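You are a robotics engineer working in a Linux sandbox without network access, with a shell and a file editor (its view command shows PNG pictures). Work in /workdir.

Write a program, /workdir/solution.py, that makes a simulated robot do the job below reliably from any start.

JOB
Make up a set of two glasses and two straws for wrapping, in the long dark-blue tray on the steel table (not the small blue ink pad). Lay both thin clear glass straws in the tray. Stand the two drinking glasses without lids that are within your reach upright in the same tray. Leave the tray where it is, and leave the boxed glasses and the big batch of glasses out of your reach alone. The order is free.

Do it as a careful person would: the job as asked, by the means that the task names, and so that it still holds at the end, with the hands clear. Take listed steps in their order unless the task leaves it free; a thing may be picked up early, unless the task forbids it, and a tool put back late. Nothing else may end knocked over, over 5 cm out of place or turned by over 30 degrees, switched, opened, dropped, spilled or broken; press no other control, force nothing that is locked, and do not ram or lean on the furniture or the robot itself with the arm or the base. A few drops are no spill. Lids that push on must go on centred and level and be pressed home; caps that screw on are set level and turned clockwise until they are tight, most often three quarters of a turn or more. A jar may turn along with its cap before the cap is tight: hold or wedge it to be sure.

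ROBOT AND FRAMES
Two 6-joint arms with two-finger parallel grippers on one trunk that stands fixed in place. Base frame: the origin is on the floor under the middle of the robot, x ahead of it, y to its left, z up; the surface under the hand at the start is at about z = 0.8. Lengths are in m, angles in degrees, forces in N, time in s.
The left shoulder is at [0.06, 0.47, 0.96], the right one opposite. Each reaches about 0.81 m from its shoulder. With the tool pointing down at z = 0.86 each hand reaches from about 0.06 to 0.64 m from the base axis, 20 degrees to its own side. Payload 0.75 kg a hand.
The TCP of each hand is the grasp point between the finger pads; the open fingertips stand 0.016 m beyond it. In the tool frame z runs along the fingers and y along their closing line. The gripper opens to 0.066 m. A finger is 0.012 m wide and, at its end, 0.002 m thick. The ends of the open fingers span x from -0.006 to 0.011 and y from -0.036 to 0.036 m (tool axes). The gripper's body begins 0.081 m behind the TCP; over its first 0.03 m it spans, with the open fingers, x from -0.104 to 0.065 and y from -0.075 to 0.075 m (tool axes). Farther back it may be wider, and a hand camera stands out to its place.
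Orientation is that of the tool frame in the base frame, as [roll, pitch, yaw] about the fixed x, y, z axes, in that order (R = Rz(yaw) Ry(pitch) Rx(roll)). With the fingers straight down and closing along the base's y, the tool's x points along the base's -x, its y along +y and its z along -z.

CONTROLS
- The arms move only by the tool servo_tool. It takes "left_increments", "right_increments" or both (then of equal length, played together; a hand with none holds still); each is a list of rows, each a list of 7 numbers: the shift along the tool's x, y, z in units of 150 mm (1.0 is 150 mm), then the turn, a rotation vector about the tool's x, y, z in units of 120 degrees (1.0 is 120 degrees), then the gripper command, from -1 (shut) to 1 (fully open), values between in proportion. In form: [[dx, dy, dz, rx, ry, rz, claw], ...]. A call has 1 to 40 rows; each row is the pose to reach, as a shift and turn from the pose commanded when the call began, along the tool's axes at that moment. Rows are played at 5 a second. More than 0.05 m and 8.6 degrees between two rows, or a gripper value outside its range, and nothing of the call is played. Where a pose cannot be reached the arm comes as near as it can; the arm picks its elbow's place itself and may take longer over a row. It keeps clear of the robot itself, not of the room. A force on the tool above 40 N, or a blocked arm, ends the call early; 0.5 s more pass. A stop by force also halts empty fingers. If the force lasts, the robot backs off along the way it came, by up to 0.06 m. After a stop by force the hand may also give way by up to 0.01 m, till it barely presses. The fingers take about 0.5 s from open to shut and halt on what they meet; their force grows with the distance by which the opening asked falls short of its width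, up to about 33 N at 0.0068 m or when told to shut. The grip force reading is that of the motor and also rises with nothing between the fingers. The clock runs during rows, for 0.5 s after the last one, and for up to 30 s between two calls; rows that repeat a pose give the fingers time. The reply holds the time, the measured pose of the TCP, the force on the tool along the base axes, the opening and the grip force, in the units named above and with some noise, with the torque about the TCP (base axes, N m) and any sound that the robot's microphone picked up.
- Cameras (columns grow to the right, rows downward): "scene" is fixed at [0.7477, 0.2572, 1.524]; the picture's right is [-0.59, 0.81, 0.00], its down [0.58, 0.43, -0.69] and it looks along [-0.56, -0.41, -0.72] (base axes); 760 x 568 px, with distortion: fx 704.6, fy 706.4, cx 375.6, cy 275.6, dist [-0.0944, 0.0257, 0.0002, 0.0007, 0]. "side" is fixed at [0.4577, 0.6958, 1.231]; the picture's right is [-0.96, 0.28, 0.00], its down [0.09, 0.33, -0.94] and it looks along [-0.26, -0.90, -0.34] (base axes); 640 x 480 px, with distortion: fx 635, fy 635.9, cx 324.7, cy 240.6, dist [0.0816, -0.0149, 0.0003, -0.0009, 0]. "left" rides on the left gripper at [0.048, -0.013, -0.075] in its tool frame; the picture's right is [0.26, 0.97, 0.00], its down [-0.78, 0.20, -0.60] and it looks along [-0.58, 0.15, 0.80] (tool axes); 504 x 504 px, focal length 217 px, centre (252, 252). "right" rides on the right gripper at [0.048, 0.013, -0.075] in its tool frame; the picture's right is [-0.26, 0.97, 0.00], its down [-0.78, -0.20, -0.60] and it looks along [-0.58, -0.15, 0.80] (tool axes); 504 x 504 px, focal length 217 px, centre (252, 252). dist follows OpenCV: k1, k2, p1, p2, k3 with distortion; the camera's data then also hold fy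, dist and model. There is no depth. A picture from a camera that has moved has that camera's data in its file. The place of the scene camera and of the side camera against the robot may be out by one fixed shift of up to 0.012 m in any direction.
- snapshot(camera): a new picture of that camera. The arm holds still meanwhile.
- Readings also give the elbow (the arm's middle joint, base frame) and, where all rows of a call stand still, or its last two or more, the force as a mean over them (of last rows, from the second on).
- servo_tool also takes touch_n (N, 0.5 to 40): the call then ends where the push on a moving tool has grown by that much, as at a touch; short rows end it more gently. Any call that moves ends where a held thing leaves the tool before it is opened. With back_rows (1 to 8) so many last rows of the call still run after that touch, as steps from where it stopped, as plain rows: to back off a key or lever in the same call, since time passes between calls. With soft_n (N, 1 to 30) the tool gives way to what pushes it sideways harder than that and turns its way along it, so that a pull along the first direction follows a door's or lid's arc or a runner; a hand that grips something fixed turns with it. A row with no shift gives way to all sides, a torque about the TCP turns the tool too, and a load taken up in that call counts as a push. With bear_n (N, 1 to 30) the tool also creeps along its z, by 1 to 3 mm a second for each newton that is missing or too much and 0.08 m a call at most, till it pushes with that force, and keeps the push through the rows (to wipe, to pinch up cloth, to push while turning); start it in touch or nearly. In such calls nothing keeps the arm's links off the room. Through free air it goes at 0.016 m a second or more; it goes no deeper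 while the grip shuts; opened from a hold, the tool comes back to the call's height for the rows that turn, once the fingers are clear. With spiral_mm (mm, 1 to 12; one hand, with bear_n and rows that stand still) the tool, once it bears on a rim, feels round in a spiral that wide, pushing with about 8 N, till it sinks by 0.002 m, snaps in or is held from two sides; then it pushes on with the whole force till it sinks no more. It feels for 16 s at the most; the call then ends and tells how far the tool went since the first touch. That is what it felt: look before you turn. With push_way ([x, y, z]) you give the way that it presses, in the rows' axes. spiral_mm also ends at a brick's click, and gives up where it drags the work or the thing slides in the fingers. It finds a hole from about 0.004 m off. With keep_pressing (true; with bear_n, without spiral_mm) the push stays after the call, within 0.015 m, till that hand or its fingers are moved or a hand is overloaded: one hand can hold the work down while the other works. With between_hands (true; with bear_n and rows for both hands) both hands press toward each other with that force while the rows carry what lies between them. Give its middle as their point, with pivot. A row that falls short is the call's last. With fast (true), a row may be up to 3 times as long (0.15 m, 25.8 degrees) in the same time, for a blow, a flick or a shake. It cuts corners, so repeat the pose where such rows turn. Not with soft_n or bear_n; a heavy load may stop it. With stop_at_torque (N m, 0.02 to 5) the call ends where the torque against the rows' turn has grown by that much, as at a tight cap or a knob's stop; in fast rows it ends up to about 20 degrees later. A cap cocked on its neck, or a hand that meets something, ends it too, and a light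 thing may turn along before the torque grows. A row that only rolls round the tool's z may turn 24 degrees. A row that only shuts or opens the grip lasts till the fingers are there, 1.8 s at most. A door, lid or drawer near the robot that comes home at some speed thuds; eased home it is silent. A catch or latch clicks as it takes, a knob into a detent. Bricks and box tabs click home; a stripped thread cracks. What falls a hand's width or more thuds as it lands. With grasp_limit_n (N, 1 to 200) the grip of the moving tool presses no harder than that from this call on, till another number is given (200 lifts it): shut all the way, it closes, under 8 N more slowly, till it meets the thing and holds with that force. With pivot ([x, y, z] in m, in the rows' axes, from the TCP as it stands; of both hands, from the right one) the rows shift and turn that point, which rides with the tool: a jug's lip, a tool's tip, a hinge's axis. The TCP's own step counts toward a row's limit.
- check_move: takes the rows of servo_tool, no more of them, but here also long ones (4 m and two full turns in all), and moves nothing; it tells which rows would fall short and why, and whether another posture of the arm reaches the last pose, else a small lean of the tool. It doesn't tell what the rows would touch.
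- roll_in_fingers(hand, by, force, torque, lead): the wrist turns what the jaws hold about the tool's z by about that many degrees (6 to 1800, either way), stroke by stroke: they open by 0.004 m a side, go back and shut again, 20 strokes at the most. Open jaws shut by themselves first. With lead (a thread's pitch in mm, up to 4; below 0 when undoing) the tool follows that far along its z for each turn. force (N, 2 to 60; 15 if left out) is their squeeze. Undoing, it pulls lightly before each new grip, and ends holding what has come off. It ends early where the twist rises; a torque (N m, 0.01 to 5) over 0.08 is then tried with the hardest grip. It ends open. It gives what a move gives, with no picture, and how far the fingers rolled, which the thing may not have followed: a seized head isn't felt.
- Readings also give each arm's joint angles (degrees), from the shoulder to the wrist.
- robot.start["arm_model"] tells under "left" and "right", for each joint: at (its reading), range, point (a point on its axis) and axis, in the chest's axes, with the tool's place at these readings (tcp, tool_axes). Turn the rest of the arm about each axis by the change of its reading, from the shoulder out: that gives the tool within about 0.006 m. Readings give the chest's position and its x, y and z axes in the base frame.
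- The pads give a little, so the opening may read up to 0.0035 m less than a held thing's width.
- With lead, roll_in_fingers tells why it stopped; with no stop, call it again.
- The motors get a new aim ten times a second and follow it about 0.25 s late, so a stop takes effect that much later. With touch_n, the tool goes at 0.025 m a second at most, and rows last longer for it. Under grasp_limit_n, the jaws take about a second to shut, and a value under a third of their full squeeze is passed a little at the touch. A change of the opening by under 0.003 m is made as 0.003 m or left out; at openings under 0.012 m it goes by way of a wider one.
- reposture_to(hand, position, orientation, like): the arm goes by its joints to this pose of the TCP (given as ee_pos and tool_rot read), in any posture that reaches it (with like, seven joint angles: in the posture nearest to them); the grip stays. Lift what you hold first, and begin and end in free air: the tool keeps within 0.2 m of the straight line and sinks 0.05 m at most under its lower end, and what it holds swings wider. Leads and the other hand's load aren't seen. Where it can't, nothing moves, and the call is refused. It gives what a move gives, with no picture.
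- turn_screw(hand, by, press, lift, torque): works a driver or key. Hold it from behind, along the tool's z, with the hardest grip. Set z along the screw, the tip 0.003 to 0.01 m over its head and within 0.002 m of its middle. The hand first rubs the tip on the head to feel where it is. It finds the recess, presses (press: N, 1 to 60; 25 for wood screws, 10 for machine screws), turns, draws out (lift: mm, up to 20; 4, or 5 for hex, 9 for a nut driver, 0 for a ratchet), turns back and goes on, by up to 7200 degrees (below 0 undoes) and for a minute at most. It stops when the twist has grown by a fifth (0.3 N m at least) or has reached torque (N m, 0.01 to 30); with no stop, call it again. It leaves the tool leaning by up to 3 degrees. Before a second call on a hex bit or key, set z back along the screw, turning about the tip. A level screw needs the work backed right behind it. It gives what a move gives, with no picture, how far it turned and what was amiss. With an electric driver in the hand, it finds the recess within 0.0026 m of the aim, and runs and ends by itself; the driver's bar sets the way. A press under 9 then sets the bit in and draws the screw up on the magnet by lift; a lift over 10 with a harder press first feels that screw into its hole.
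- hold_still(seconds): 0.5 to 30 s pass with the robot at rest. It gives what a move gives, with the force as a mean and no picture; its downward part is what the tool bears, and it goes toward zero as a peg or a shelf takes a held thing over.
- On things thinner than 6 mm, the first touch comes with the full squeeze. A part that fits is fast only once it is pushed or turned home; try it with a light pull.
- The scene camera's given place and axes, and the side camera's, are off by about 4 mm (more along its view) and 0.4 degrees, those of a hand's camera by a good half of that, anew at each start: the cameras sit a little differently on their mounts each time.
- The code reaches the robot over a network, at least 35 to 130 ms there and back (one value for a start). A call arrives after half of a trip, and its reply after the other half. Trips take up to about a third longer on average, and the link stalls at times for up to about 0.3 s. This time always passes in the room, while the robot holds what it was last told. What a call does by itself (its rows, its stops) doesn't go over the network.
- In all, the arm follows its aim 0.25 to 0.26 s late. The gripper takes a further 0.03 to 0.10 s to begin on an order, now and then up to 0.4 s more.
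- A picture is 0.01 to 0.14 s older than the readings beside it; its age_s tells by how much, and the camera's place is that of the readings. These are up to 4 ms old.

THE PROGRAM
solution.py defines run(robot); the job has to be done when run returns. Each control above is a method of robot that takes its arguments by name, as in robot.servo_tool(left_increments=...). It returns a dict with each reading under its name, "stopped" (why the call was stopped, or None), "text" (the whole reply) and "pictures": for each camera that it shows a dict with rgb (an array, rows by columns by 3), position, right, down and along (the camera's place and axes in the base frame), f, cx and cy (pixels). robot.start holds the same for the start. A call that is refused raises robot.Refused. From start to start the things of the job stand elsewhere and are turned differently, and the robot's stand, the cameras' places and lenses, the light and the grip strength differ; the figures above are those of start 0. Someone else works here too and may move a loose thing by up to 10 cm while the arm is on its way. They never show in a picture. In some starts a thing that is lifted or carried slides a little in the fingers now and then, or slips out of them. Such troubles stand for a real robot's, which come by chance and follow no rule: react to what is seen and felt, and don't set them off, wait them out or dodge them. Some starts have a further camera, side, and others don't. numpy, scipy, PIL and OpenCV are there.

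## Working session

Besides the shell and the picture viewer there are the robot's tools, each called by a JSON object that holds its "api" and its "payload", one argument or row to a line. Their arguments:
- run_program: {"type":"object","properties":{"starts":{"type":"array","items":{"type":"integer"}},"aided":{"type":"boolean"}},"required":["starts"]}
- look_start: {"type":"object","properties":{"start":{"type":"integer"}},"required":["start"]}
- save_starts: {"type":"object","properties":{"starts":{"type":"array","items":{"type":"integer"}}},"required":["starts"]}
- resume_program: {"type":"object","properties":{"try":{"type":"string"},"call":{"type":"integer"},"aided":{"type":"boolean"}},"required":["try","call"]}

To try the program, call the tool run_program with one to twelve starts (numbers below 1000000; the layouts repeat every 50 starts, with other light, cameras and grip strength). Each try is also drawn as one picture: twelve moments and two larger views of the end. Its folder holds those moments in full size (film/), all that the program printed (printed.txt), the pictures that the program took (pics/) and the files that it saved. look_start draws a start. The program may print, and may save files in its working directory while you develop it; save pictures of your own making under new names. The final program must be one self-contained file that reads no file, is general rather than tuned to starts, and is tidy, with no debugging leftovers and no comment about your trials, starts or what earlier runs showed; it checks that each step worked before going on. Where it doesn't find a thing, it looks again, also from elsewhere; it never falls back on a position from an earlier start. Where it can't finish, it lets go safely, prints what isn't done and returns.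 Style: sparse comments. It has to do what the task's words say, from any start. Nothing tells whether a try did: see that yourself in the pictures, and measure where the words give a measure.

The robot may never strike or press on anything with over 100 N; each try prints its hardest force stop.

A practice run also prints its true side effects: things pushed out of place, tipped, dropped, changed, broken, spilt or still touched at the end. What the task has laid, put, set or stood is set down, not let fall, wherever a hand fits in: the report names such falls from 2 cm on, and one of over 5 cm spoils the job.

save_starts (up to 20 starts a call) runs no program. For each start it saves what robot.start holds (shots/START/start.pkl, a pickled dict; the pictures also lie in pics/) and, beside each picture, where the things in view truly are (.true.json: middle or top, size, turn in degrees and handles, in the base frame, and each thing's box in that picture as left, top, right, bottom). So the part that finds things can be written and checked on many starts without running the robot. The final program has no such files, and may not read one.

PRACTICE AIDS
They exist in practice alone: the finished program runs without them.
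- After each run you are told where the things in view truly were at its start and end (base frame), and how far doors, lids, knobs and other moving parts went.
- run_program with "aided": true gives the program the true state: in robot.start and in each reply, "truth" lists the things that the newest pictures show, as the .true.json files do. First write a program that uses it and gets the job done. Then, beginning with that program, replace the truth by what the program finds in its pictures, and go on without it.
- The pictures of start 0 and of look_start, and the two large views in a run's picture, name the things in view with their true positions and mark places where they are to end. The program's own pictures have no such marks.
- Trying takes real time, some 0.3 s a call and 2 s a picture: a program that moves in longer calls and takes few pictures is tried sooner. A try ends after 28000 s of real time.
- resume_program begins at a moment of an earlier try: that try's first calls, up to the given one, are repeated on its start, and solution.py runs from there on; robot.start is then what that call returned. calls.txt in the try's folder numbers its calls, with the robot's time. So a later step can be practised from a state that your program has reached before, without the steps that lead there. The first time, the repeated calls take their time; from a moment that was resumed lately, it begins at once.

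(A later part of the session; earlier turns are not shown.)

{"api": "run_program", "payload": {
  "starts": [4,1],
  "aided": true
}}

```text
start 4: the program ran to its end; ended at 307 s after 190 calls; force stops 0; side effects: none; picture: runs/006_start4/film.png
truly, at the start (base frame, m): glass straw middle [0.242, 0.032, 0.804], turned -84.0 degrees; straw tray top [0.468, 0.009, 0.803], turned 89.0 degrees; glass straw middle [0.324, 0.027, 0.804], turned 88.0 degrees; drinking glass middle [0.4, 0.209, 0.874], turned -170.0 degrees; drinking glass middle [0.34, -0.131, 0.874], turned 90.0 degrees; sponge middle [0.33, -0.28, 0.816]; straw tray middle [0.468, 0.009, 0.811], turned 89.0 degrees; spray bottle middle [0.5, -0.3, 0.935], turned 70.0 degrees; spray bottle trigger middle [0.487, -0.334, 1.025], turned to -0.0 degrees (shut 0.0, open 20.0); ink pad middle [0.39, 0.33, 0.808], turned -90.0 degrees; kitchen scale tare button middle [0.514, 0.305, 0.819], slid to -0.0 (shut 0.0, open 0.002); reject tray middle [0.655, -0.145, 0.815], turned -90.0 degrees; long sample box flap middle [0.712, -0.175, 0.998], turned to 150.1 degrees (shut 0.0, open 190.0); rubber stamp middle [0.4, 0.46, 0.837], turned -85.0 degrees; kitchen scale middle [0.6, 0.36, 0.809], turned -90.0 degrees
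truly, at the end (base frame, m): glass straw middle [0.241, 0.032, 0.804], turned -84.0 degrees; straw tray top [0.47, -0.005, 0.803], turned 91.0 degrees; glass straw middle [0.291, 0.07, 0.804], turned 69.0 degrees; drinking glass middle [0.413, 0.155, 0.874], turned -105.0 degrees; drinking glass middle [0.349, -0.067, 0.874], turned 24.0 degrees; spray bottle trigger middle [0.487, -0.334, 1.025], turned to -0.0 degrees (shut 0.0, open 20.0); sponge middle [0.33, -0.28, 0.816]; ink pad middle [0.39, 0.33, 0.808], turned -90.0 degrees; spray bottle middle [0.5, -0.3, 0.935], turned 70.0 degrees; rubber stamp middle [0.4, 0.46, 0.837], turned -85.0 degrees; kitchen scale tare button middle [0.514, 0.305, 0.819], slid to -0.0 (shut 0.0, open 0.002); packing slip middle [0.31, 0.6, 0.8], its own corners [[0.277, 0.655, 0.8], [0.269, 0.55, 0.8], [0.343, 0.545, 0.8], [0.351, 0.65, 0.8]], 100% lying open
truly, parts that move: spray bottle trigger turns from 0 (shut) to 20 (open) degrees: -0 at the start, -0 to -0 on the way, -0 at the end; kitchen scale tare button slides from 0 (shut) to 2 (open) mm: -0 at the start, -0 to -0 on the way, -0 at the end; long sample box flap turns from 0 (shut) to 190 (open) degrees: 150.1 at the start, 150.1 to 150.1 on the way, 150.1 at the end
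left 27 10 [ 0.  0. -0.] t0 op30.0 dz0 | [ 3. -4.  1.] t1 op3.6 dz0 | [ 3. -2. 19.] t1 op3.6 dz18 | [ 3. -1. 32.] t1 op3.6 dz32 | [ 3. -5. -0.] t0 op29.6 dz0
left 27 0 [ 0.  0. -0.] t0 op29.6 dz0 | [ 2. -3.  1.] t1 op3.8 dz1 | [ 2. -2. 20.] t1 op3.8 dz20 | [ 2. -2. 29.] t1 op3.8 dz30 | [ 1. -4. -0.] t0 op29.6 dz0
left 40 0 [ 0.  0. -0.] t0 op29.6 dz1 | [ 1. -3.  1.] t2 op4.0 dz0 | [ 4. -2.  1.] t0 op3.8 dz20 | [ 3. -4.  9.] t1 op3.6 dz28 | [ 4. -5. -0.] t0 op29.6 dz-1
left 40 10 [ 0.  0. -0.] t0 op29.6 dz0 | [ 2. -3.  2.] t2 op2.9 dz1 | [ 1. -4. 25.] t3 op2.9 dz24 | [ 2. -4. 30.] t2 op2.9 dz29 | [ 0. -7. -0.] t0 op29.8 dz0
left 40 25 [ 0.  0. -0.] t0 op29.8 dz1 | [ 2. -4.  1.] t3 op5.9 dz3 | [ 0. -2. 20.] t3 op5.9 dz21 | [ 3. -2. 28.] t3 op5.9 dz30 | [ 3. -5. -0.] t0 op29.8 dz3
left 27 25 [ 0.  0. -0.] t0 op29.8 dz-0 | [ 0. -2.  1.] t3 op4.8 dz-1 | [-1. -3. 23.] t4 op4.6 dz19 | [-1. -3. 31.] t4 op4.6 dz28 | [-2. -4. -0.] t0 op29.6 dz-1
left 50 10 [ 0.  0. -0.] t0 op29.6 dz-0 | [ 1. -5.  2.] t4 op2.9 dz-0 | [ 0. -4. 20.] t4 op2.9 dz17 | [ 4. -6. 30.] t4 op2.5 dz31 | [ 3. -9. -0.] t0 op29.6 dz3
left 18 10 [ 0.  0. -0.] t0 op29.6 dz-1 | [ 2. -2.  1.] t1 op3.8 dz-0 | [ 2. -3. 22.] t1 op3.8 dz21 | [ 1. -2. 31.] t0 op3.8 dz30 | [ 2. -5. -0.] t0 op29.8 dz-1
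left 40 35 [ 0.  0. -0.] t0 op29.8 dz1 | [4. 3. 1.] t2 op9.7 dz-0 | [ 0. -4. 22.] t8 op7.3 dz18 | [ 0. -4. 33.] t8 op7.3 dz30 | [ -2. -10.   2.] t5 op30.2 dz0
right 40 35 [-0.  1. -0.] t0 op30.0 dz-1 | [3. 4. 3.] t6 op8.4 dz-1 | [ 1.  1. 26.] t6 op8.4 dz21 | [ 6. 25.  6.] t9 op3.8 dz25 | [10. 26.  5.] t12 op30.2 dz2
right 50 10 [ 0.  0. -0.] t0 op30.2 dz2 | [-0.  9.  2.] t5 op2.7 dz1 | [-0.  9. 19.] t5 op2.7 dz18 | [-0.  9. 27.] t5 op2.7 dz26 | [-4.  7. -0.] t0 op29.6 dz-0
right 40 25 [ 0.  0. -0.] t0 op29.6 dz-0 | [3. 5. 2.] t3 op6.3 dz-0 | [-0. 11. 21.] t7 op5.3 dz18 | [ 2. 11. 29.] t7 op5.3 dz27 | [-1. 13.  2.] t5 op30.2 dz-0
right 40 0 [ 0.  0. -0.] t0 op30.2 dz-1 | [2. 6. 1.] t3 op2.9 dz-1 | [ 2.  5. 24.] t3 op2.9 dz22 | [-2.  3. 26.] t5 op2.5 dz26 | [-0.  2. -0.] t0 op30.4 dz2
right 27 10 [ 0.  0. -0.] t0 op30.4 dz-1 | [1. 5. 1.] t2 op3.8 dz-1 | [ 2.  5. 21.] t2 op3.6 dz19 | [ 2.  6. 29.] t1 op3.6 dz27 | [-0. 10. -0.] t0 op29.6 dz1

start 1: the program ran to its end; ended at 292 s after 167 calls; force stops 0; side effects: straw tray was pushed out of place; picture: runs/006_start1/film.png
truly, at the start (base frame, m): glass straw middle [0.3, 0.03, 0.804], turned -90.0 degrees; straw tray top [0.47, 0.03, 0.803], turned -90.0 degrees; glass straw middle [0.338, 0.061, 0.804], turned 87.0 degrees; drinking glass middle [0.414, 0.205, 0.874], turned -91.0 degrees; drinking glass middle [0.301, -0.144, 0.874], turned 7.0 degrees; sponge middle [0.38, -0.28, 0.816]; straw tray middle [0.47, 0.03, 0.811], turned -90.0 degrees; spray bottle trigger middle [0.537, -0.335, 1.025], turned to -0.0 degrees (shut 0.0, open 20.0); ink pad middle [0.44, 0.33, 0.808], turned -90.0 degrees; spray bottle middle [0.55, -0.3, 0.935], turned 70.0 degrees; kitchen scale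 tare button middle [0.564, 0.305, 0.819], slid to -0.0 (shut 0.0, open 0.002); rubber stamp middle [0.45, 0.46, 0.837], turned -85.0 degrees
truly, at the end (base frame, m): glass straw middle [0.3, 0.03, 0.804], turned -90.0 degrees; straw tray top [0.483, -0.029, 0.803], turned -80.0 degrees; glass straw middle [0.338, 0.061, 0.804], turned 87.0 degrees; drinking glass middle [0.408, 0.122, 0.874], turned -9.0 degrees; drinking glass middle [0.28, -0.11, 0.874], turned -43.0 degrees; spray bottle trigger middle [0.537, -0.335, 1.025], turned to -0.0 degrees (shut 0.0, open 20.0); sponge middle [0.38, -0.28, 0.816]; ink pad middle [0.44, 0.33, 0.808], turned -90.0 degrees; rubber stamp middle [0.45, 0.46, 0.837], turned -85.0 degrees; spray bottle middle [0.55, -0.3, 0.935], turned 70.0 degrees; packing slip middle [0.36, 0.6, 0.8], its own corners [[0.327, 0.655, 0.8], [0.32, 0.55, 0.8], [0.393, 0.545, 0.8], [0.401, 0.65, 0.8]], 100% lying open; kitchen scale tare button middle [0.564, 0.305, 0.819], slid to -0.0 (shut 0.0, open 0.002)
truly, parts that move: spray bottle trigger turns from 0 (shut) to 20 (open) degrees: -0 at the start, -0 to -0 on the way, -0 at the end; kitchen scale tare button slides from 0 (shut) to 2 (open) mm: -0 at the start, -0 to -0 on the way, -0 at the end; long sample box flap turns from 0 (shut) to 190 (open) degrees: 150.1 at the start, 150.1 to 150.1 on the way, 150.1 at the end
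left 27 10 [ 0.  0. -0.] t0 op30.0 dz-0 | [ 1. -6.  1.] t2 op3.8 dz-0 | [ 1. -5. 22.] t2 op3.8 dz21 | [ 1. -6. 29.] t2 op3.8 dz28 | [ 1. -9. -0.] t0 op30.0 dz-0
left 27 0 [ 0.  0. -0.] t0 op30.0 dz-1 | [-0. -5.  1.] t2 op3.8 dz-1 | [-0. -5. 23.] t3 op3.8 dz20 | [ 2. -5. 31.] t1 op3.8 dz29 | [-2. -6. -0.] t0 op29.6 dz-2
left 40 0 [ 0.  0. -0.] t0 op29.6 dz0 | [ 1. -5.  2.] t4 op2.7 dz0 | [-0. -4. 21.] t4 op2.7 dz20 | [ 1. -4. 30.] t3 op2.7 dz29 | [-2. -6. -0.] t0 op29.6 dz-0
left 40 10 [ 0.  0. -0.] t0 op29.6 dz-1 | [ 1. -3.  1.] t2 op4.2 dz-1 | [-0. -4. 23.] t2 op4.2 dz21 | [ 2. -4. 31.] t2 op4.2 dz29 | [-0. -6. -0.] t0 op30.0 dz-1
left 40 25 [ 0.  0. -0.] t0 op30.0 dz-1 | [ -1. -10.   5.] t10 op5.3 dz-1 | [-3. -8. 28.] t10 op5.3 dz22 | [-0. -9. 34.] t10 op5.3 dz28 | [ -6.1 -12.    2. ] t5 op30.4 dz-2
left 27 25 [ 0.  0. -0.] t0 op30.4 dz0 | [-0. -8.  3.] t6 op3.8 dz0 | [ 1. -7. 21.] t5 op3.8 dz18 | [-0. -8. 31.] t6 op3.8 dz28 | [  0.9 -12.    1. ] t1 op29.6 dz1
left 50 10 [ 0.  0. -0.] t0 op29.6 dz1 | [  1. -10.   3.] t6 op4.2 dz2 | [-0. -9. 21.] t6 op4.2 dz21 | [ 4. -8. 29.] t5 op4.2 dz30 | [ 1. -9. -0.] t0 op30.0 dz2
left 18 10 [ 0.  0. -0.] t0 op30.0 dz1 | [ 1. -5.  1.] t1 op3.0 dz1 | [-1. -4. 18.] t2 op2.7 dz18 | [ 1. -4. 30.] t1 op2.7 dz30 | [ 1. -4. -0.] t0 op30.0 dz0
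left 40 35 [ 0.  0. -0.] t0 op29.6 dz1 | [5. 1. 1.] t2 op11.0 dz1 | [ -1.1 -13.   22. ] t12 op6.1 dz19 | [  1.9 -13.   28. ] t12 op6.1 dz26 | [ -1.1 -17.    4. ] t12 op29.6 dz2
right 40 35 [ 0.  0. -0.] t0 op30.0 dz1 | [ 1. -1.  1.] t1 op8.7 dz0 | [-2.  6. 20.] t5 op6.8 dz20 | [-1.  7. 25.] t7 op6.5 dz25 | [-6.9 11.   3. ] t6 op30.4 dz2
right 50 10 [ 0.  0. -0.] t0 op30.4 dz1 | [-4.  8.  3.] t7 op3.0 dz0 | [-4.  7. 21.] t6 op3.0 dz19 | [-4.  9. 26.] t6 op3.0 dz24 | [-5.  9. -0.] t0 op30.0 dz1
right 40 25 [ 0.  0. -0.] t0 op30.0 dz-0 | [-1.  1.  1.] t2 op6.5 dz-1 | [-3.  1. 23.] t3 op6.1 dz21 | [-2.  5. 28.] t3 op6.1 dz26 | [-5.  4. -0.] t0 op30.0 dz-0
right 40 0 [ 0.  0. -0.] t0 op30.0 dz0 | [-3.  4.  1.] t2 op3.8 dz-0 | [-3.  4. 21.] t3 op3.8 dz20 | [-2.  3. 27.] t3 op3.8 dz25 | [-5.  4. -0.] t0 op29.6 dz2
right 27 10 [ 0.  0. -0.] t0 op29.6 dz-0 | [-3.  5.  1.] t1 op3.0 dz-0 | [-3.  3. 22.] t1 op3.0 dz21 | [-1.  6. 25.] t1 op3.0 dz24 | [-3.  5. -0.] t0 op30.0 dz-2
```

```bash
cd /workdir; ls -la . src dev runs; cat src/a_core.py src/b_views.py
```

```text
.:
total 60
drwxr-xr-x  8 agent agent  4096 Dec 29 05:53 .
drwxr-xr-x 22 root  root   4096 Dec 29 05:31 ..
drwxr-xr-x  2 agent agent  4096 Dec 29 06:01 dev
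drwxr-xr-x  2 agent agent  4096 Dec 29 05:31 pics
drwxr-xr-x  9 agent agent  4096 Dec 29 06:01 runs
drwxr-xr-x 42 agent agent  4096 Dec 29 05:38 shots
-rw-r--r--  1 agent agent 26031 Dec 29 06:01 solution.py
drwxr-xr-x  2 agent agent  4096 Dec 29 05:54 src
drwxr-xr-x  3 agent agent  4096 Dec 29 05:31 start0

dev:
total 90928
drwxr-xr-x 2 agent agent     4096 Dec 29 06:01 .
drwxr-xr-x 8 agent agent     4096 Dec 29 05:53 ..
-rw-r--r-- 1 agent agent      674 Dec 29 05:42 ba.py
-rw-r--r-- 1 agent agent     4020 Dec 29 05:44 base.py
-rw-r--r-- 1 agent agent     2778 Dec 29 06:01 cal.py
-rw-r--r-- 1 agent agent      364 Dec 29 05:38 common.py
-rw-r--r-- 1 agent agent   125157 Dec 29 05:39 crop.jpg
-rw-r--r-- 1 agent agent      733 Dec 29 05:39 crop.py
-rw-r--r-- 1 agent agent     1913 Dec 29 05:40 exp1.py
-rw-r--r-- 1 agent agent     1389 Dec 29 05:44 exp2.py
-rw-r--r-- 1 agent agent     5224 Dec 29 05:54 exp3.py
-rw-r--r-- 1 agent agent     1626 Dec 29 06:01 exp4.py
-rw-r--r-- 1 agent agent      950 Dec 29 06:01 expbase.py
-rw-r--r-- 1 agent agent      873 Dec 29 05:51 fing.py
-rw-r--r-- 1 agent agent     1162 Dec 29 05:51 fing2.py
-rw-r--r-- 1 agent agent     2025 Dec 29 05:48 fit.py
-rw-r--r-- 1 agent agent     1548 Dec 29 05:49 fit2.py
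-rw-r--r-- 1 agent agent     1442 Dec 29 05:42 geo.py
-rw-r--r-- 1 agent agent      689 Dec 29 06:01 getcal.py
-rw-r--r-- 1 agent agent     1459 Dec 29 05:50 lag.py
-rw-r--r-- 1 agent agent      708 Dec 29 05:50 lag2.py
-rw-r--r-- 1 agent agent      508 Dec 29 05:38 lay.py
-rw-r--r-- 1 agent agent   107269 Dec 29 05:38 lay0.png
-rw-r--r-- 1 agent agent   107301 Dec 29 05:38 lay1.png
-rw-r--r-- 1 agent agent     1443 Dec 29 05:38 lay2.py
-rw-r--r-- 1 agent agent      992 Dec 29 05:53 lib.py
-rw-r--r-- 1 agent agent      364 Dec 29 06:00 pics.py
-rw-r--r-- 1 agent agent      967 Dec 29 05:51 prof.py
-rw-r--r-- 1 agent agent   464381 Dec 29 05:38 scene0.jpg
-rw-r--r-- 1 agent agent   502038 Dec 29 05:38 scene1.jpg
-rw-r--r-- 1 agent agent   511738 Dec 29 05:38 scene2.jpg
-rw-r--r-- 1 agent agent   469057 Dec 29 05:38 scene3.jpg
-rw-r--r-- 1 agent agent     4576 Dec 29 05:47 sfm.py
-rw-r--r-- 1 agent agent 29930309 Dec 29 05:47 sfm_004_start1.pkl
-rw-r--r-- 1 agent agent 29928664 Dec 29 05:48 sfm_004_start2.pkl
-rw-r--r-- 1 agent agent 29921497 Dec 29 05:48 sfm_004_start3.pkl
-rw-r--r-- 1 agent agent   393665 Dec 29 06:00 sheet.jpg
-rw-r--r-- 1 agent agent     1246 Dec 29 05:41 sheet.py
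-rw-r--r-- 1 agent agent   265186 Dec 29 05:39 side.jpg
-rw-r--r-- 1 agent agent      166 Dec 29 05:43 t.py
-rw-r--r-- 1 agent agent      944 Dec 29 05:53 t_cal.py
-rw-r--r-- 1 agent agent      771 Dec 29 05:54 tap.py
-rw-r--r-- 1 agent agent   219357 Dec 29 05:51 z.jpg
-rw-r--r-- 1 agent agent      540 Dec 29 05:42 z.py

runs:
total 36
drwxr-xr-x 9 agent agent 4096 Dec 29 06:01 .
drwxr-xr-x 8 agent agent 4096 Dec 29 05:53 ..
drwxr-xr-x 4 agent agent 4096 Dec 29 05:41 003_start4
drwxr-xr-x 4 agent agent 4096 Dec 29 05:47 004_start1
drwxr-xr-x 4 agent agent 4096 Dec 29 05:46 004_start2
drwxr-xr-x 4 agent agent 4096 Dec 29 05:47 004_start3
drwxr-xr-x 4 agent agent 4096 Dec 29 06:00 005_start4
drwxr-xr-x 4 agent agent 4096 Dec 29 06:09 006_start1
drwxr-xr-x 4 agent agent 4096 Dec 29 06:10 006_start4

src:
total 32
drwxr-xr-x 2 agent agent 4096 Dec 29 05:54 .
drwxr-xr-x 8 agent agent 4096 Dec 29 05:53 ..
-rw-r--r-- 1 agent agent 3953 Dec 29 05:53 a_core.py
-rw-r--r-- 1 agent agent 7744 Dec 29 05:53 b_views.py
-rw-r--r-- 1 agent agent 3806 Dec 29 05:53 c_calib.py
-rw-r--r-- 1 agent agent 4403 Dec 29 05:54 m_motion.py
"""Lays two glass straws in the blue tray and stands two glasses between them."""
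import itertools

import cv2
import numpy as np
from scipy import ndimage
from scipy.spatial.transform import Rotation

HANDS = ("left", "right")
UP = np.array([0.0, 0.0, 1.0])
TABLE = 0.8
FLOOR = TABLE + 0.003
TRAY_HALF, TRAY_HEIGHT, TRAY_CORNER, TRAY_DRAFT = np.array([0.12, 0.06]), 0.022, 0.008, 0.002
STRAW_HALF, STRAW_R = 0.1, 0.004
GLASS_R, RIM_R, GLASS_HEIGHT = 0.035, 0.0315, 0.148
FULL_OPENING = 0.066


# ---------------------------------------------------------------- geometry

def unit(v):
    return v / np.maximum(np.linalg.norm(v, axis=-1, keepdims=True), 1e-12)


def heading(angle):
    return np.array([np.cos(angle), np.sin(angle), 0.0])


def rot_x(a):
    return np.array([[1, 0, 0], [0, np.cos(a), -np.sin(a)], [0, np.sin(a), np.cos(a)]])


def rot_y(a):
    return np.array([[np.cos(a), 0, np.sin(a)], [0, 1, 0], [-np.sin(a), 0, np.cos(a)]])


def rot_z(a):
    return np.array([[np.cos(a), -np.sin(a), 0], [np.sin(a), np.cos(a), 0], [0, 0, 1]])


def rotation(vector):
    return cv2.Rodrigues(np.array(vector, float))[0]


def rotation_vector(R):
    return Rotation.from_matrix(R).as_rotvec()


def wrap(angle, period=2 * np.pi):
    return (angle + period / 2) % period - period / 2


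def pose(position, R=np.eye(3)):
    T = np.eye(4)
    T[:3, :3], T[:3, 3] = R, position
    return T


def nudge(x):
    return pose(x[:3], rotation(x[3:]))


def carried(T, points):
    return points @ T[:3, :3].T + T[:3, 3]


def shifted(T, by):
    return pose(T[:3, 3] + by, T[:3, :3])


def pointing_down(yaw, pitch=0.0, roll=0.0):
    """Tool axes with the camera facing yaw; pitch leans the fingers that way, roll to its left."""
    return rot_z(yaw) @ rot_x(roll) @ rot_y(np.pi - pitch)


def read_pose(reply, hand):
    R = Rotation.from_euler("xyz", reply[hand + "_tool_rot"], degrees=True).as_matrix()
    return pose(reply[hand + "_ee_pos"], R)


def camera_pose(picture):
    u, _, v = np.linalg.svd(np.array([picture["right"], picture["down"], picture["along"]], float).T)
    return pose(picture["position"], u @ v)


class Chain:
    """One arm: base turn, shoulder, elbow and a spherical wrist."""

    def __init__(self, start, hand):
        model = start["arm_model"][hand]
        shoulder, elbow, wrist = np.array(model["point"])[[1, 3, 5]]
        self.shoulder = shoulder + start["chest position"]
        self.upper = np.linalg.norm(elbow - shoulder)
        self.fore = np.linalg.norm(wrist - elbow)
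        self.hand = np.linalg.norm(model["tcp"] - wrist)

    def links(self, q):
        """Points on the joints' axes, the axes and the tool's pose."""
        base = rot_z(q[0])
        fore = base @ rot_y(q[1] + q[2])
        elbow = self.shoulder + self.upper * (base @ rot_y(q[1]))[:, 2]
        wrist = elbow + self.fore * fore[:, 2]
        fork = fore @ rot_z(q[3])
        tool = fork @ rot_y(q[4]) @ rot_z(q[5])
        points = np.array([self.shoulder, self.shoulder, elbow, wrist, wrist, wrist])
        axes = np.array([UP, base[:, 1], base[:, 1], fore[:, 2], fork[:, 1], tool[:, 2]])
        return points, axes, pose(wrist + self.hand * tool[:, 2], tool)

    def tool(self, q):
        return self.links(q)[2]

    def joints(self, T):
        """Joint angles for a tool pose; out of reach, the elbow comes out straight."""
        w = T[:3, 3] - self.hand * T[:3, 2] - self.shoulder
        bend = np.arccos(np.clip((w @ w - self.upper ** 2 - self.fore ** 2) / (2 * self.upper * self.fore), -1, 1))
        turn = np.arctan2(w[1], w[0])
        lean = np.arctan2(np.hypot(w[0], w[1]), w[2])
        lean -= np.arctan2(self.fore * np.sin(bend), self.upper + self.fore * np.cos(bend))
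        R = (rot_z(turn) @ rot_y(lean + bend)).T @ T[:3, :3]
        return np.array([turn, lean, bend, np.arctan2(R[1, 2], R[0, 2]),
                         np.arccos(np.clip(R[2, 2], -1, 1)), np.arctan2(R[2, 1], -R[2, 0])])


# ---------------------------------------------------------------- pictures

# One finger as boxes (x from, x to, thickness, z) whose hull hides part of the hand camera's picture.
FINGER = ((-0.003, 0.013, 0.004, 0.018), (-0.006, 0.023, 0.026, -0.026), (-0.014, 0.026, 0.05, -0.075))


def finger_corners(side, opening):
    return np.array([[x, side * (opening / 2 + y), z]
                     for x0, x1, thick, z in FINGER for x in (x0, x1) for y in (-0.002, thick)])


class View:
    """A picture with its lens; T is the best estimate of the camera's pose."""

    def __init__(self, name, picture):
        self.name = name
        self.given = self.T = camera_pose(picture)
        self.focal = np.array([picture["f"], picture.get("fy", picture["f"])])
        self.centre = np.array([picture["cx"], picture["cy"]]) - 0.5
        self.dist = picture.get("dist")
        self.rgb = rgb = np.asarray(picture["rgb"])[..., :3].astype(np.float32)
        self.grey = rgb.mean(2)
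        soft = cv2.GaussianBlur(rgb, (0, 0), 0.8) + 8
        self.blue = np.log(soft[..., 2] / soft[..., 0])
        self.blue -= np.clip(np.median(self.blue[self.grey > 60]) if (self.grey > 60).any() else 0, -0.1, 0.3)
        green = np.log(soft[..., 1] / soft[..., 0])
        self.tray_colour = (self.blue > 0.3) & (green > 0.33 * self.blue) & (green < 0.95 * self.blue)
        self.clear = np.ones(self.grey.shape, np.uint8)
        self.clear[:3] = self.clear[-3:] = self.clear[:, :3] = self.clear[:, -3:] = 0

    @property
    def eye(self):
        return self.T[:3, 3]

    def project(self, points, T=None):
        T = self.T if T is None else T
        c = (points - T[:3, 3]) @ T[:3, :3]
        xy = c[..., :2] / np.maximum(c[..., 2:], 1e-3)
        if self.dist is not None:
            k1, k2, p1, p2, k3 = self.dist
            x, y = xy[..., 0], xy[..., 1]
            r = np.minimum(x * x + y * y, 1.0)
            xy = np.stack([x * k + 2 * p1 * x * y + p2 * (r + 2 * x * x),
                           y * k + 2 * p2 * x * y + p1 * (r + 2 * y * y)], -1)
        return np.clip(xy * self.focal + self.centre, -2e4, 2e4)

    def hide(self, corners, T=None, mask=None):
        hull = cv2.convexHull(self.project(corners, T).astype(np.int32))
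        cv2.fillConvexPoly(self.clear if mask is None else mask, hull, 0)

    def sees(self, uv):
        return sample(self.clear, uv) > 0

    def across(self, points, tangents):
        """Pixels of the points of an edge and the edge's normals in the picture."""
        uv = self.project(points)
        t = unit(self.project(points + 1e-4 * tangents) - uv)
        return uv, np.stack([-t[..., 1], t[..., 0]], -1)

    def slopes(self, points, normals):
        """Pixels along the normals per metre that the points move."""
        steps = self.project(points[:, None] + 1e-5 * np.eye(3)) - self.project(points)[:, None]
        return np.einsum("nij,nj->ni", steps, normals) * 1e5


def sample(image, uv):
    flat = uv.reshape(-1, 2).astype(np.float32)
    width = 1024
    grid = np.zeros((len(flat) // width + 1, width, 2), np.float32)
    grid.reshape(-1, 2)[:len(flat)] = flat
    values = cv2.remap(image, grid, None, cv2.INTER_LINEAR)
    return values.reshape((-1,) + image.shape[2:])[:len(flat)].reshape(uv.shape[:-1] + image.shape[2:])


def strongest_step(view, image, uv, normals, reach):
    """Where the image rises most steeply along each normal: the pixel, and the rise there."""
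    steps = np.arange(-reach - 1, reach + 1.01, 0.5)
    along = np.stack([normals[:, 1], -normals[:, 0]], -1)
    line = uv[:, None] + steps[:, None] * normals[:, None]
    values = sum(sample(image, line + k * along[:, None]) for k in (-1.5, 0, 1.5)) / 3
    seen = view.sees(line)
    rise = (values[:, 4:] - values[:, :-4]) * (seen[:, 4:] & seen[:, :-4])
    best = np.clip(rise.argmax(1), 1, rise.shape[1] - 2)
    rows = np.arange(len(uv))
    a, b, c = (rise[rows, best + k] for k in (-1, 0, 1))
    peak = (b >= a) & (b >= c) & (a != 0) & (c != 0) & seen[:, len(steps) // 2]
    offset = steps[best + 2] + 0.25 * np.clip((a - c) / np.minimum(a - 2 * b + c, -1e-6), -1, 1)
    return uv + offset[:, None] * normals, b * peak


# ---------------------------------------------------------------- the tray

def flat_pose(x, y, yaw, z=TABLE):
    return pose([x, y, z], rot_z(yaw))


def tray_outline(eye):
    """Points of the tray's silhouette from an eye, all in the tray's frame, with outward normals."""
    inner = TRAY_HALF - TRAY_CORNER
    points, normals = [], []
    for axis, side in itertools.product((0, 1), (-1, 1)):
        along = np.linspace(-1, 1, int(inner[1 - axis] / 0.003)) * inner[1 - axis]
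        wall = np.zeros((len(along), 3))
        wall[:, 1 - axis] = along
        foot = TRAY_HALF[axis] - TRAY_DRAFT
        faces_eye = side * eye[axis] > foot + TRAY_DRAFT * eye[2] / TRAY_HEIGHT
        wall[:, axis] = side * (foot if faces_eye else TRAY_HALF[axis])
        wall[:, 2] = 0.0 if faces_eye else TRAY_HEIGHT
        points.append(wall)
        normals.append(np.tile(side * np.eye(3)[axis], (len(along), 1)))
    return np.concatenate(points), np.concatenate(normals)


def tray_edges(view, tray, reach):
    """Matches the tray's outline in a view: points in the tray's frame, pixels, normals."""
    local, outward = tray_outline(carried(np.linalg.inv(tray), view.eye))
    points, outward = carried(tray, local), outward @ tray[:3, :3].T
    uv, normals = view.across(points, np.cross(outward, UP))
    normals *= np.sign(np.sum((view.project(points + 1e-3 * outward) - uv) * normals, 1))[:, None]
    found, rise = strongest_step(view, -view.blue, uv, normals, reach)
    good = (rise > 0.1) & (sample(view.blue, found - 2.5 * normals) > 0.25)
    sharp, rise = strongest_step(view, view.rgb[..., 0], found, normals, 1.5)
    found[rise > 8] = sharp[rise > 8]
    return local[good], found[good], normals[good]


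def ground_grid(step, x_range=(0.12, 0.72), y_range=(-0.45, 0.55)):
    x, y = np.meshgrid(np.arange(*x_range, step), np.arange(*y_range, step), indexing="ij")
    return np.stack([x, y, np.full(x.shape, TABLE)], -1)


def find_tray(views):
    """Rough pose of the tray-sized patch of tray colour, or None."""
    step = 0.005
    grid = ground_grid(step) + [0, 0, TRAY_HEIGHT / 2]
    votes, looks = 0.0, 0.3
    for view in views:
        uv = view.project(grid)
        seen = view.sees(uv)
        votes, looks = votes + seen * sample(view.tray_colour.astype(np.float32), uv), looks + seen
    share = (votes / looks).astype(np.float32)
    offsets = np.stack(np.meshgrid(*[np.arange(-34, 35) * step] * 2, indexing="ij"), -1)
    best = (0.25, None)
    for yaw in np.radians(np.arange(0, 180, 3)):
        outside = (np.abs(offsets @ rot_z(yaw)[:2, :2]) - TRAY_HALF).max(-1)
        inside, ring = outside < 0.002, (outside > 0.004) & (outside < 0.03)
        score = cv2.filter2D(share, -1, inside / inside.sum() - 0.5 * ring / ring.sum(), borderType=cv2.BORDER_CONSTANT)
        if score.max() > best[0]:
            best = (score.max(), flat_pose(*grid.reshape(-1, 3)[score.argmax(), :2], yaw))
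    return best[1]


def edge_rows(view, points, found, normals):
    """Misses in pixels and their slopes against a shift and turn (about the origin) of the points."""
    slopes = view.slopes(points, normals)
    return np.sum((view.project(points) - found) * normals, 1), np.c_[slopes, np.cross(points, slopes)]


def twists(points, axes):
    return np.c_[np.cross(points, axes), axes].T


def frame_twists(T):
    """Base-frame twists of small shifts along and turns about a frame's own axes."""
    return np.c_[np.r_[T[:3, :3], np.zeros((3, 3))], twists(T[:3, 3], T[:3, :3].T)]
```

```bash
cd /workdir; cat src/c_calib.py src/m_motion.py; cat dev/lib.py dev/tap.py dev/expbase.py dev/common.py dev/sheet.py dev/pics.py
```

```text
# ---------------------------------------------------------------- calibration

JOINT_SPREAD = np.radians([1.5, 1.5, 1.5, 4.0, 2.0, 2.0])
MOUNT_SPREAD = np.r_[[0.002] * 3, np.radians([0.3] * 3)]
STAND_SPREAD = np.r_[[0.009] * 3, np.radians([0.5] * 3)]
VIEW_SPREAD = np.r_[[0.0004] * 3, np.radians([0.08] * 3)]


class Rig:
    """What is known of the arms' joint offsets and of how the cameras sit."""

    def __init__(self, start):
        self.chain = {hand: Chain(start, hand) for hand in HANDS}
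        self.mount = {hand: np.linalg.inv(read_pose(start, hand)) @ camera_pose(start["pictures"][hand])
                      for hand in HANDS}
        self.offset = {hand: np.zeros(6) for hand in HANDS}
        self.slip = {name: np.zeros(6) for name in start["pictures"]}

    def view(self, name, picture, opening=FULL_OPENING):
        view = View(name, picture)
        if name in HANDS:
            view.q = self.chain[name].joints(view.given @ np.linalg.inv(self.mount[name]))
            for side in (-1, 1):
                view.hide(finger_corners(side, opening), self.mount[name])
        self.place(view)
        return view

    def camera_on(self, hand):
        return self.mount[hand] @ nudge(self.slip[hand])

    def place(self, view):
        if view.name in HANDS:
            view.tool = self.chain[view.name].tool(view.q + self.offset[view.name])
            view.T = view.tool @ self.camera_on(view.name)
        else:
            view.T = view.given @ nudge(self.slip[view.name])

    def calibrate(self, views, tray):
        """Fits offsets, cameras and tray to the tray's outline; gives the tray and each view's agreement."""
        names = list(self.slip)
        spread = np.concatenate([[0.05, 0.05, 0.3]] + [JOINT_SPREAD] * 2
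                                + [MOUNT_SPREAD if name in HANDS else STAND_SPREAD for name in names]
                                + [VIEW_SPREAD] * len(views))
        x = np.zeros(len(spread))
        blocks, columns = x[3:].reshape(-1, 6), np.arange(3, len(x)).reshape(-1, 6)
        rough = tray

        def apply():
            self.offset = dict(zip(HANDS, blocks[:2].copy()))
            self.slip = dict(zip(names, blocks[2:].copy()))
            for view, own in zip(views, blocks[-len(views):]):
                self.place(view)
                view.T = view.T @ nudge(own)
            return rough @ flat_pose(*x[:3], 0)

        tray = apply()
        for reach in (24, 20, 14, 9, 6, 4, 3, 3):
            matches = [tray_edges(view, tray, reach) for view in views]
            for _ in range(3):
                H, g = np.diag(spread ** -2.0), x / spread ** 2
                agreement = []
                for view, own, (local, found, normals) in zip(views, columns[-len(views):], matches):
                    miss, rows = edge_rows(view, carried(tray, local), found, normals)
                    agreement.append(int(np.sum(np.abs(miss) < 1)))
                    used = [np.arange(3), columns[2 + names.index(view.name)], own]
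                    moves = [frame_twists(tray)[:, [0, 1, 5]], -frame_twists(view.T), -frame_twists(view.T)]
                    if view.name in HANDS:
                        points, axes, _ = self.chain[view.name].links(view.q + self.offset[view.name])
                        used.append(columns[HANDS.index(view.name)])
                        moves.append(-twists(points, axes))
                    used, J = np.concatenate(used), rows @ np.hstack(moves)
                    weight = (3 / reach) ** 2 / (1 + (miss / (reach / 4)) ** 2) ** 2
                    H[np.ix_(used, used)] += J.T @ (J * weight[:, None])
                    g[used] += J.T @ (weight * miss)
                x -= np.linalg.solve(H, g)
                tray = apply()
        self.H = H
        return tray, agreement


# ---------------------------------------------------------------- moving the arms

FRICTION = np.radians([0.08, 0.85, 0.35, 0.05, 0.22, 0.1])
SHOULDER_SAG = np.radians(2.2)  # per metre that the hand is out


def blend(T0, T1, share):
    turn = rotation_vector(T0[:3, :3].T @ T1[:3, :3])
    return pose(T0[:3, 3] + share * (T1[:3, 3] - T0[:3, 3]), T0[:3, :3] @ rotation(share * turn))


def gap(T0, T1):
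    """Distance and angle between two poses."""
    cosine = (np.sum(T0[:3, :3] * T1[:3, :3]) - 1) / 2
    return np.linalg.norm(T1[:3, 3] - T0[:3, 3]), np.arccos(np.clip(cosine, -1, 1))


def timed(path, speed):
    """Poses a fifth of a second apart along a path, starting and ending gently."""
    spans = [max(d / speed, a / np.radians(min(32, 260 * speed)), 1e-6)
             for d, a in (gap(a, b) for a, b in zip(path, path[1:]))]
    marks = np.r_[0, np.cumsum(spans)] * 5
    count = int(np.ceil(marks[-1])) + (2 if marks[-1] > 1 else 0)
    pace = np.minimum(np.minimum(np.arange(count), np.arange(count)[::-1]) + 1, 3.0)
    poses = []
    for t in np.cumsum(pace) / pace.sum() * marks[-1]:
        k = min(np.searchsorted(marks, t) - 1, len(spans) - 1)
        poses.append(blend(path[k], path[k + 1], (t - marks[k]) / (marks[k + 1] - marks[k])))
    return poses


class Arm:
    """Moves one hand to true poses, allowing for its joints' offsets, sag and friction."""

    def __init__(self, robot, rig, hand):
        self.robot, self.rig, self.hand, self.chain = robot, rig, hand, rig.chain[hand]
        self.side = 1 if hand == "left" else -1
        self.aperture = FULL_OPENING
        self.take(robot.start)
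        self.commanded = read_pose(robot.start, hand)
        self.way, self.bias = np.zeros(6), -self.sag(self.q)

    def take(self, reply):
        self.reply = reply
        self.q = self.chain.joints(read_pose(reply, self.hand))
        self.opening = reply[self.hand + "_opening"]

    @property
    def pose(self):
        return self.chain.tool(self.q + self.rig.offset[self.hand])

    def sag(self, q):
        return np.array([0, -SHOULDER_SAG * (self.chain.upper * np.sin(q[1]) + self.chain.fore), 0, 0, 0, 0])

    def play(self, commands, **options):
        """Sends commanded poses; False where the call ended early."""
        while commands:
            rows, last = [], self.commanded
            while commands and len(rows) < 40:
                distance, angle = gap(last, commands[0])
                share = max(distance / 0.048, angle / np.radians(8.3))
                last = commands.pop(0) if share <= 1 else blend(last, commands[0], 1 / np.ceil(share))
                step = np.linalg.inv(self.commanded) @ last
                rows.append([*(step[:3, 3] / 0.15).tolist(), *(np.degrees(rotation_vector(step[:3, :3])) / 120).tolist(),
                             float(np.clip(2 * self.aperture / FULL_OPENING - 1, -1, 1))])
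            self.take(self.robot.servo_tool(**{self.hand + "_increments": rows}, **options))
            self.commanded = last
            if self.reply["stopped"] or gap(last, self.chain.tool(self.q))[0] > 0.06:
                self.commanded = self.chain.tool(self.q)
                self.way, self.bias = np.zeros(6), -self.sag(self.q)
                return False
        return True

    def move(self, *path, speed=0.15, free=True, **options):
        """Goes through the poses; with free false it may end against something."""
        commands, before = [], self.q
        for T in timed([self.pose, *path], speed):
            q = before + wrap(self.chain.joints(T) - self.rig.offset[self.hand] - before)
            self.way = np.clip(self.way + (q - before) / np.radians(0.06), -1, 1)
            aim, before = q + self.sag(q) + FRICTION * self.way + self.bias, q
            commands.append(self.chain.tool(aim))
        done = self.play(commands + commands[-1:], **options)
        if done and free:
            self.bias += wrap(before - self.q)
        return done

    def settle(self, T, within=0.0012, **options):
        for _ in range(4):
            if gap(self.pose, T)[0] < within:
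                return True
            if not self.move(T, speed=0.05, **options):
                return False
        return gap(self.pose, T)[0] < 3 * within

    def grip(self, aperture, rows=4, **options):
        self.aperture = aperture
        return self.play([self.commanded] * rows, **options)


import glob,pickle,sys
exec(''.join(open(f).read() for f in sorted(glob.glob('/workdir/src/[a-y]_*.py'))))
from sheet import loadlog,sheet
np.set_printoptions(suppress=True,linewidth=200,precision=2)
def run_views(run,rig=None):
    log=loadlog(run);rig=rig or Rig(log[0][2]);V=[];last=None
    for i,(n,kw,r) in enumerate(log):
        if 'left_opening' in r:last=r
        for c,p in r.get('pictures',{}).items():
            v=rig.view(c,p,last.get(c+'_opening',0));v.truth=r.get('truth');v.index=i;v.tag=kw.get('tag');v.reply=last;V.append(v)
    return rig,V,log
def truth(V,name):
    out={}
    for v in V:
        for t in v.truth or []:
            if t['name']==name and 'centre' in t: out[tuple(t['centre'])]=t
    return list(out.values())
def show(v,gamma=.7): return (255*(v.rgb[...,::-1]/255)**gamma).astype(np.uint8).copy()
def dots(im,uv,col,k=1):
    for p in uv:
        if np.abs(p).max()<5000: cv2.circle(im,tuple((((p+.5)*k-.5)*16).astype(int)),12,col,-1,cv2.LINE_AA,4)
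import pickle
class Tap:
    def __init__(s,robot):
        s.robot=robot;s.start=robot.start;s.Refused=robot.Refused;s.log=[('start',{},s.strip(robot.start))];s.last=robot.start;s.tag=''
    def strip(s,r):
        r=dict(r);r['pictures']={c:{k:(v if k!='rgb' else cv2.imencode('.png',v)[1]) for k,v in p.items()} for c,p in r.get('pictures',{}).items()}
        return r
    def __getattr__(s,name):
        def f(**kw):
            r=getattr(s.robot,name)(**kw);s.log.append((name,dict(kw,tag=s.tag),s.strip(r)));s.last=r;return r
        return f
    def save(s): pickle.dump(s.log,open('log.pkl','wb'))
    def true(s,name): return [t for t in s.last.get('truth',[]) if t['name']==name and 'centre' in t]
np.set_printoptions(suppress=True,linewidth=200,precision=1)
D=np.radians
TIP=np.array([.005,0,.016])
def at(p,Rm,tip=TIP):return pose(p-Rm@tip,Rm)
class X:
    def __init__(s,R):
        s.R=R;s.rig=rig=Rig(R.start);C=CAL[min(CAL,key=lambda k:np.abs(np.array(k)-R.start['left_ee_pos']).sum())]
        rig.offset={h:np.array(v) for h,v in C['offset'].items()};rig.slip={h:np.array(v) for h,v in C['slip'].items()};s.tray=np.array(C['tray']);s.G=np.array(C['G'])
        s.arms={h:Arm(R,rig,h) for h in HANDS}
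        s.park={h:pose([.24,.33*a.side,1.12],pointing_down(D(-35*a.side))) for h,a in s.arms.items()}
        for h,a in s.arms.items():
            T=a.pose;T[2,3]=max(T[2,3],1.03);a.move(T,s.park[h])
    def snap(s,c): return s.R.snapshot(camera=c)
    def go(s,a,T,settle=False,**kw):
        ok=a.move(T,**kw)
        if not ok: print('   STOP',a.reply['stopped'])
        if settle and ok:a.settle(T)
        return ok
def run(robot):
    R=Tap(robot)
    try: body(R,X(R))
    finally: R.save()
import pickle, json, glob, os, numpy as np
def load(s):
    d=pickle.load(open(f'/workdir/shots/{s}/start.pkl','rb'))
    th={}
    for f in sorted(glob.glob(f'/workdir/shots/{s}/pics/*.true.json')):
        for t in json.load(open(f))['things']:
            key=(t['name'],tuple(t.get('centre',t.get('top'))))
            th[key]=t
    return d,list(th.values())
import pickle,sys,cv2,numpy as np
def loadlog(run):
    log=pickle.load(open(f'/workdir/runs/{run}/log.pkl','rb'))
    for n,kw,r in log:
        for c,p in r.get('pictures',{}).items(): p['rgb']=cv2.imdecode(p['rgb'],1)
    return log
def sheet(ims,name,cols=4,size=480,gamma=1):
    T=[]
    for im in ims:
        h,w=im.shape[:2];k=size/max(h,w);t=np.zeros((size,size,3),np.uint8)
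        r=cv2.resize(im,(int(w*k),int(h*k)),interpolation=cv2.INTER_AREA if k<1 else cv2.INTER_CUBIC);t[:r.shape[0],:r.shape[1]]=r;T.append(t)
    while len(T)%cols:T.append(T[0]*0)
    a=np.vstack([np.hstack(T[i:i+cols]) for i in range(0,len(T),cols)])
    if gamma!=1:a=(255*(a/255.)**gamma).astype(np.uint8)
    cv2.imwrite('/workdir/dev/'+name,a,[1,92])
if __name__=='__main__':
    log=loadlog(sys.argv[1])
    ims=[]
    for i,(n,kw,r) in enumerate(log):
        if i==0: continue
        for c,p in r.get('pictures',{}).items():
            im=p['rgb'][...,::-1].copy();cv2.putText(im,f"{i} {c} {kw.get('tag','')}",(5,20),0,.6,(0,255,255),1);ims.append(im)
    a=int(sys.argv[2]);b=int(sys.argv[3])
    print(len(ims));sheet(ims[a:b],'sheet.jpg',cols=int(sys.argv[4]) if len(sys.argv)>4 else 4,size=int(sys.argv[5]) if len(sys.argv)>5 else 480,gamma=.8)
from sheet import *
log=loadlog(sys.argv[1]);idx=[int(a) for a in sys.argv[2].split(',')];ims=[]
for i in idx:
    for c,p in log[i][2]['pictures'].items():
        im=p['rgb'][...,::-1].copy();cv2.putText(im,f"{i} {c} {log[i][1].get('tag','')}",(5,20),0,.6,(0,255,255),1);ims.append(im)
sheet(ims,'sheet.jpg',cols=int(sys.argv[3]),size=int(sys.argv[4]),gamma=.7)
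```

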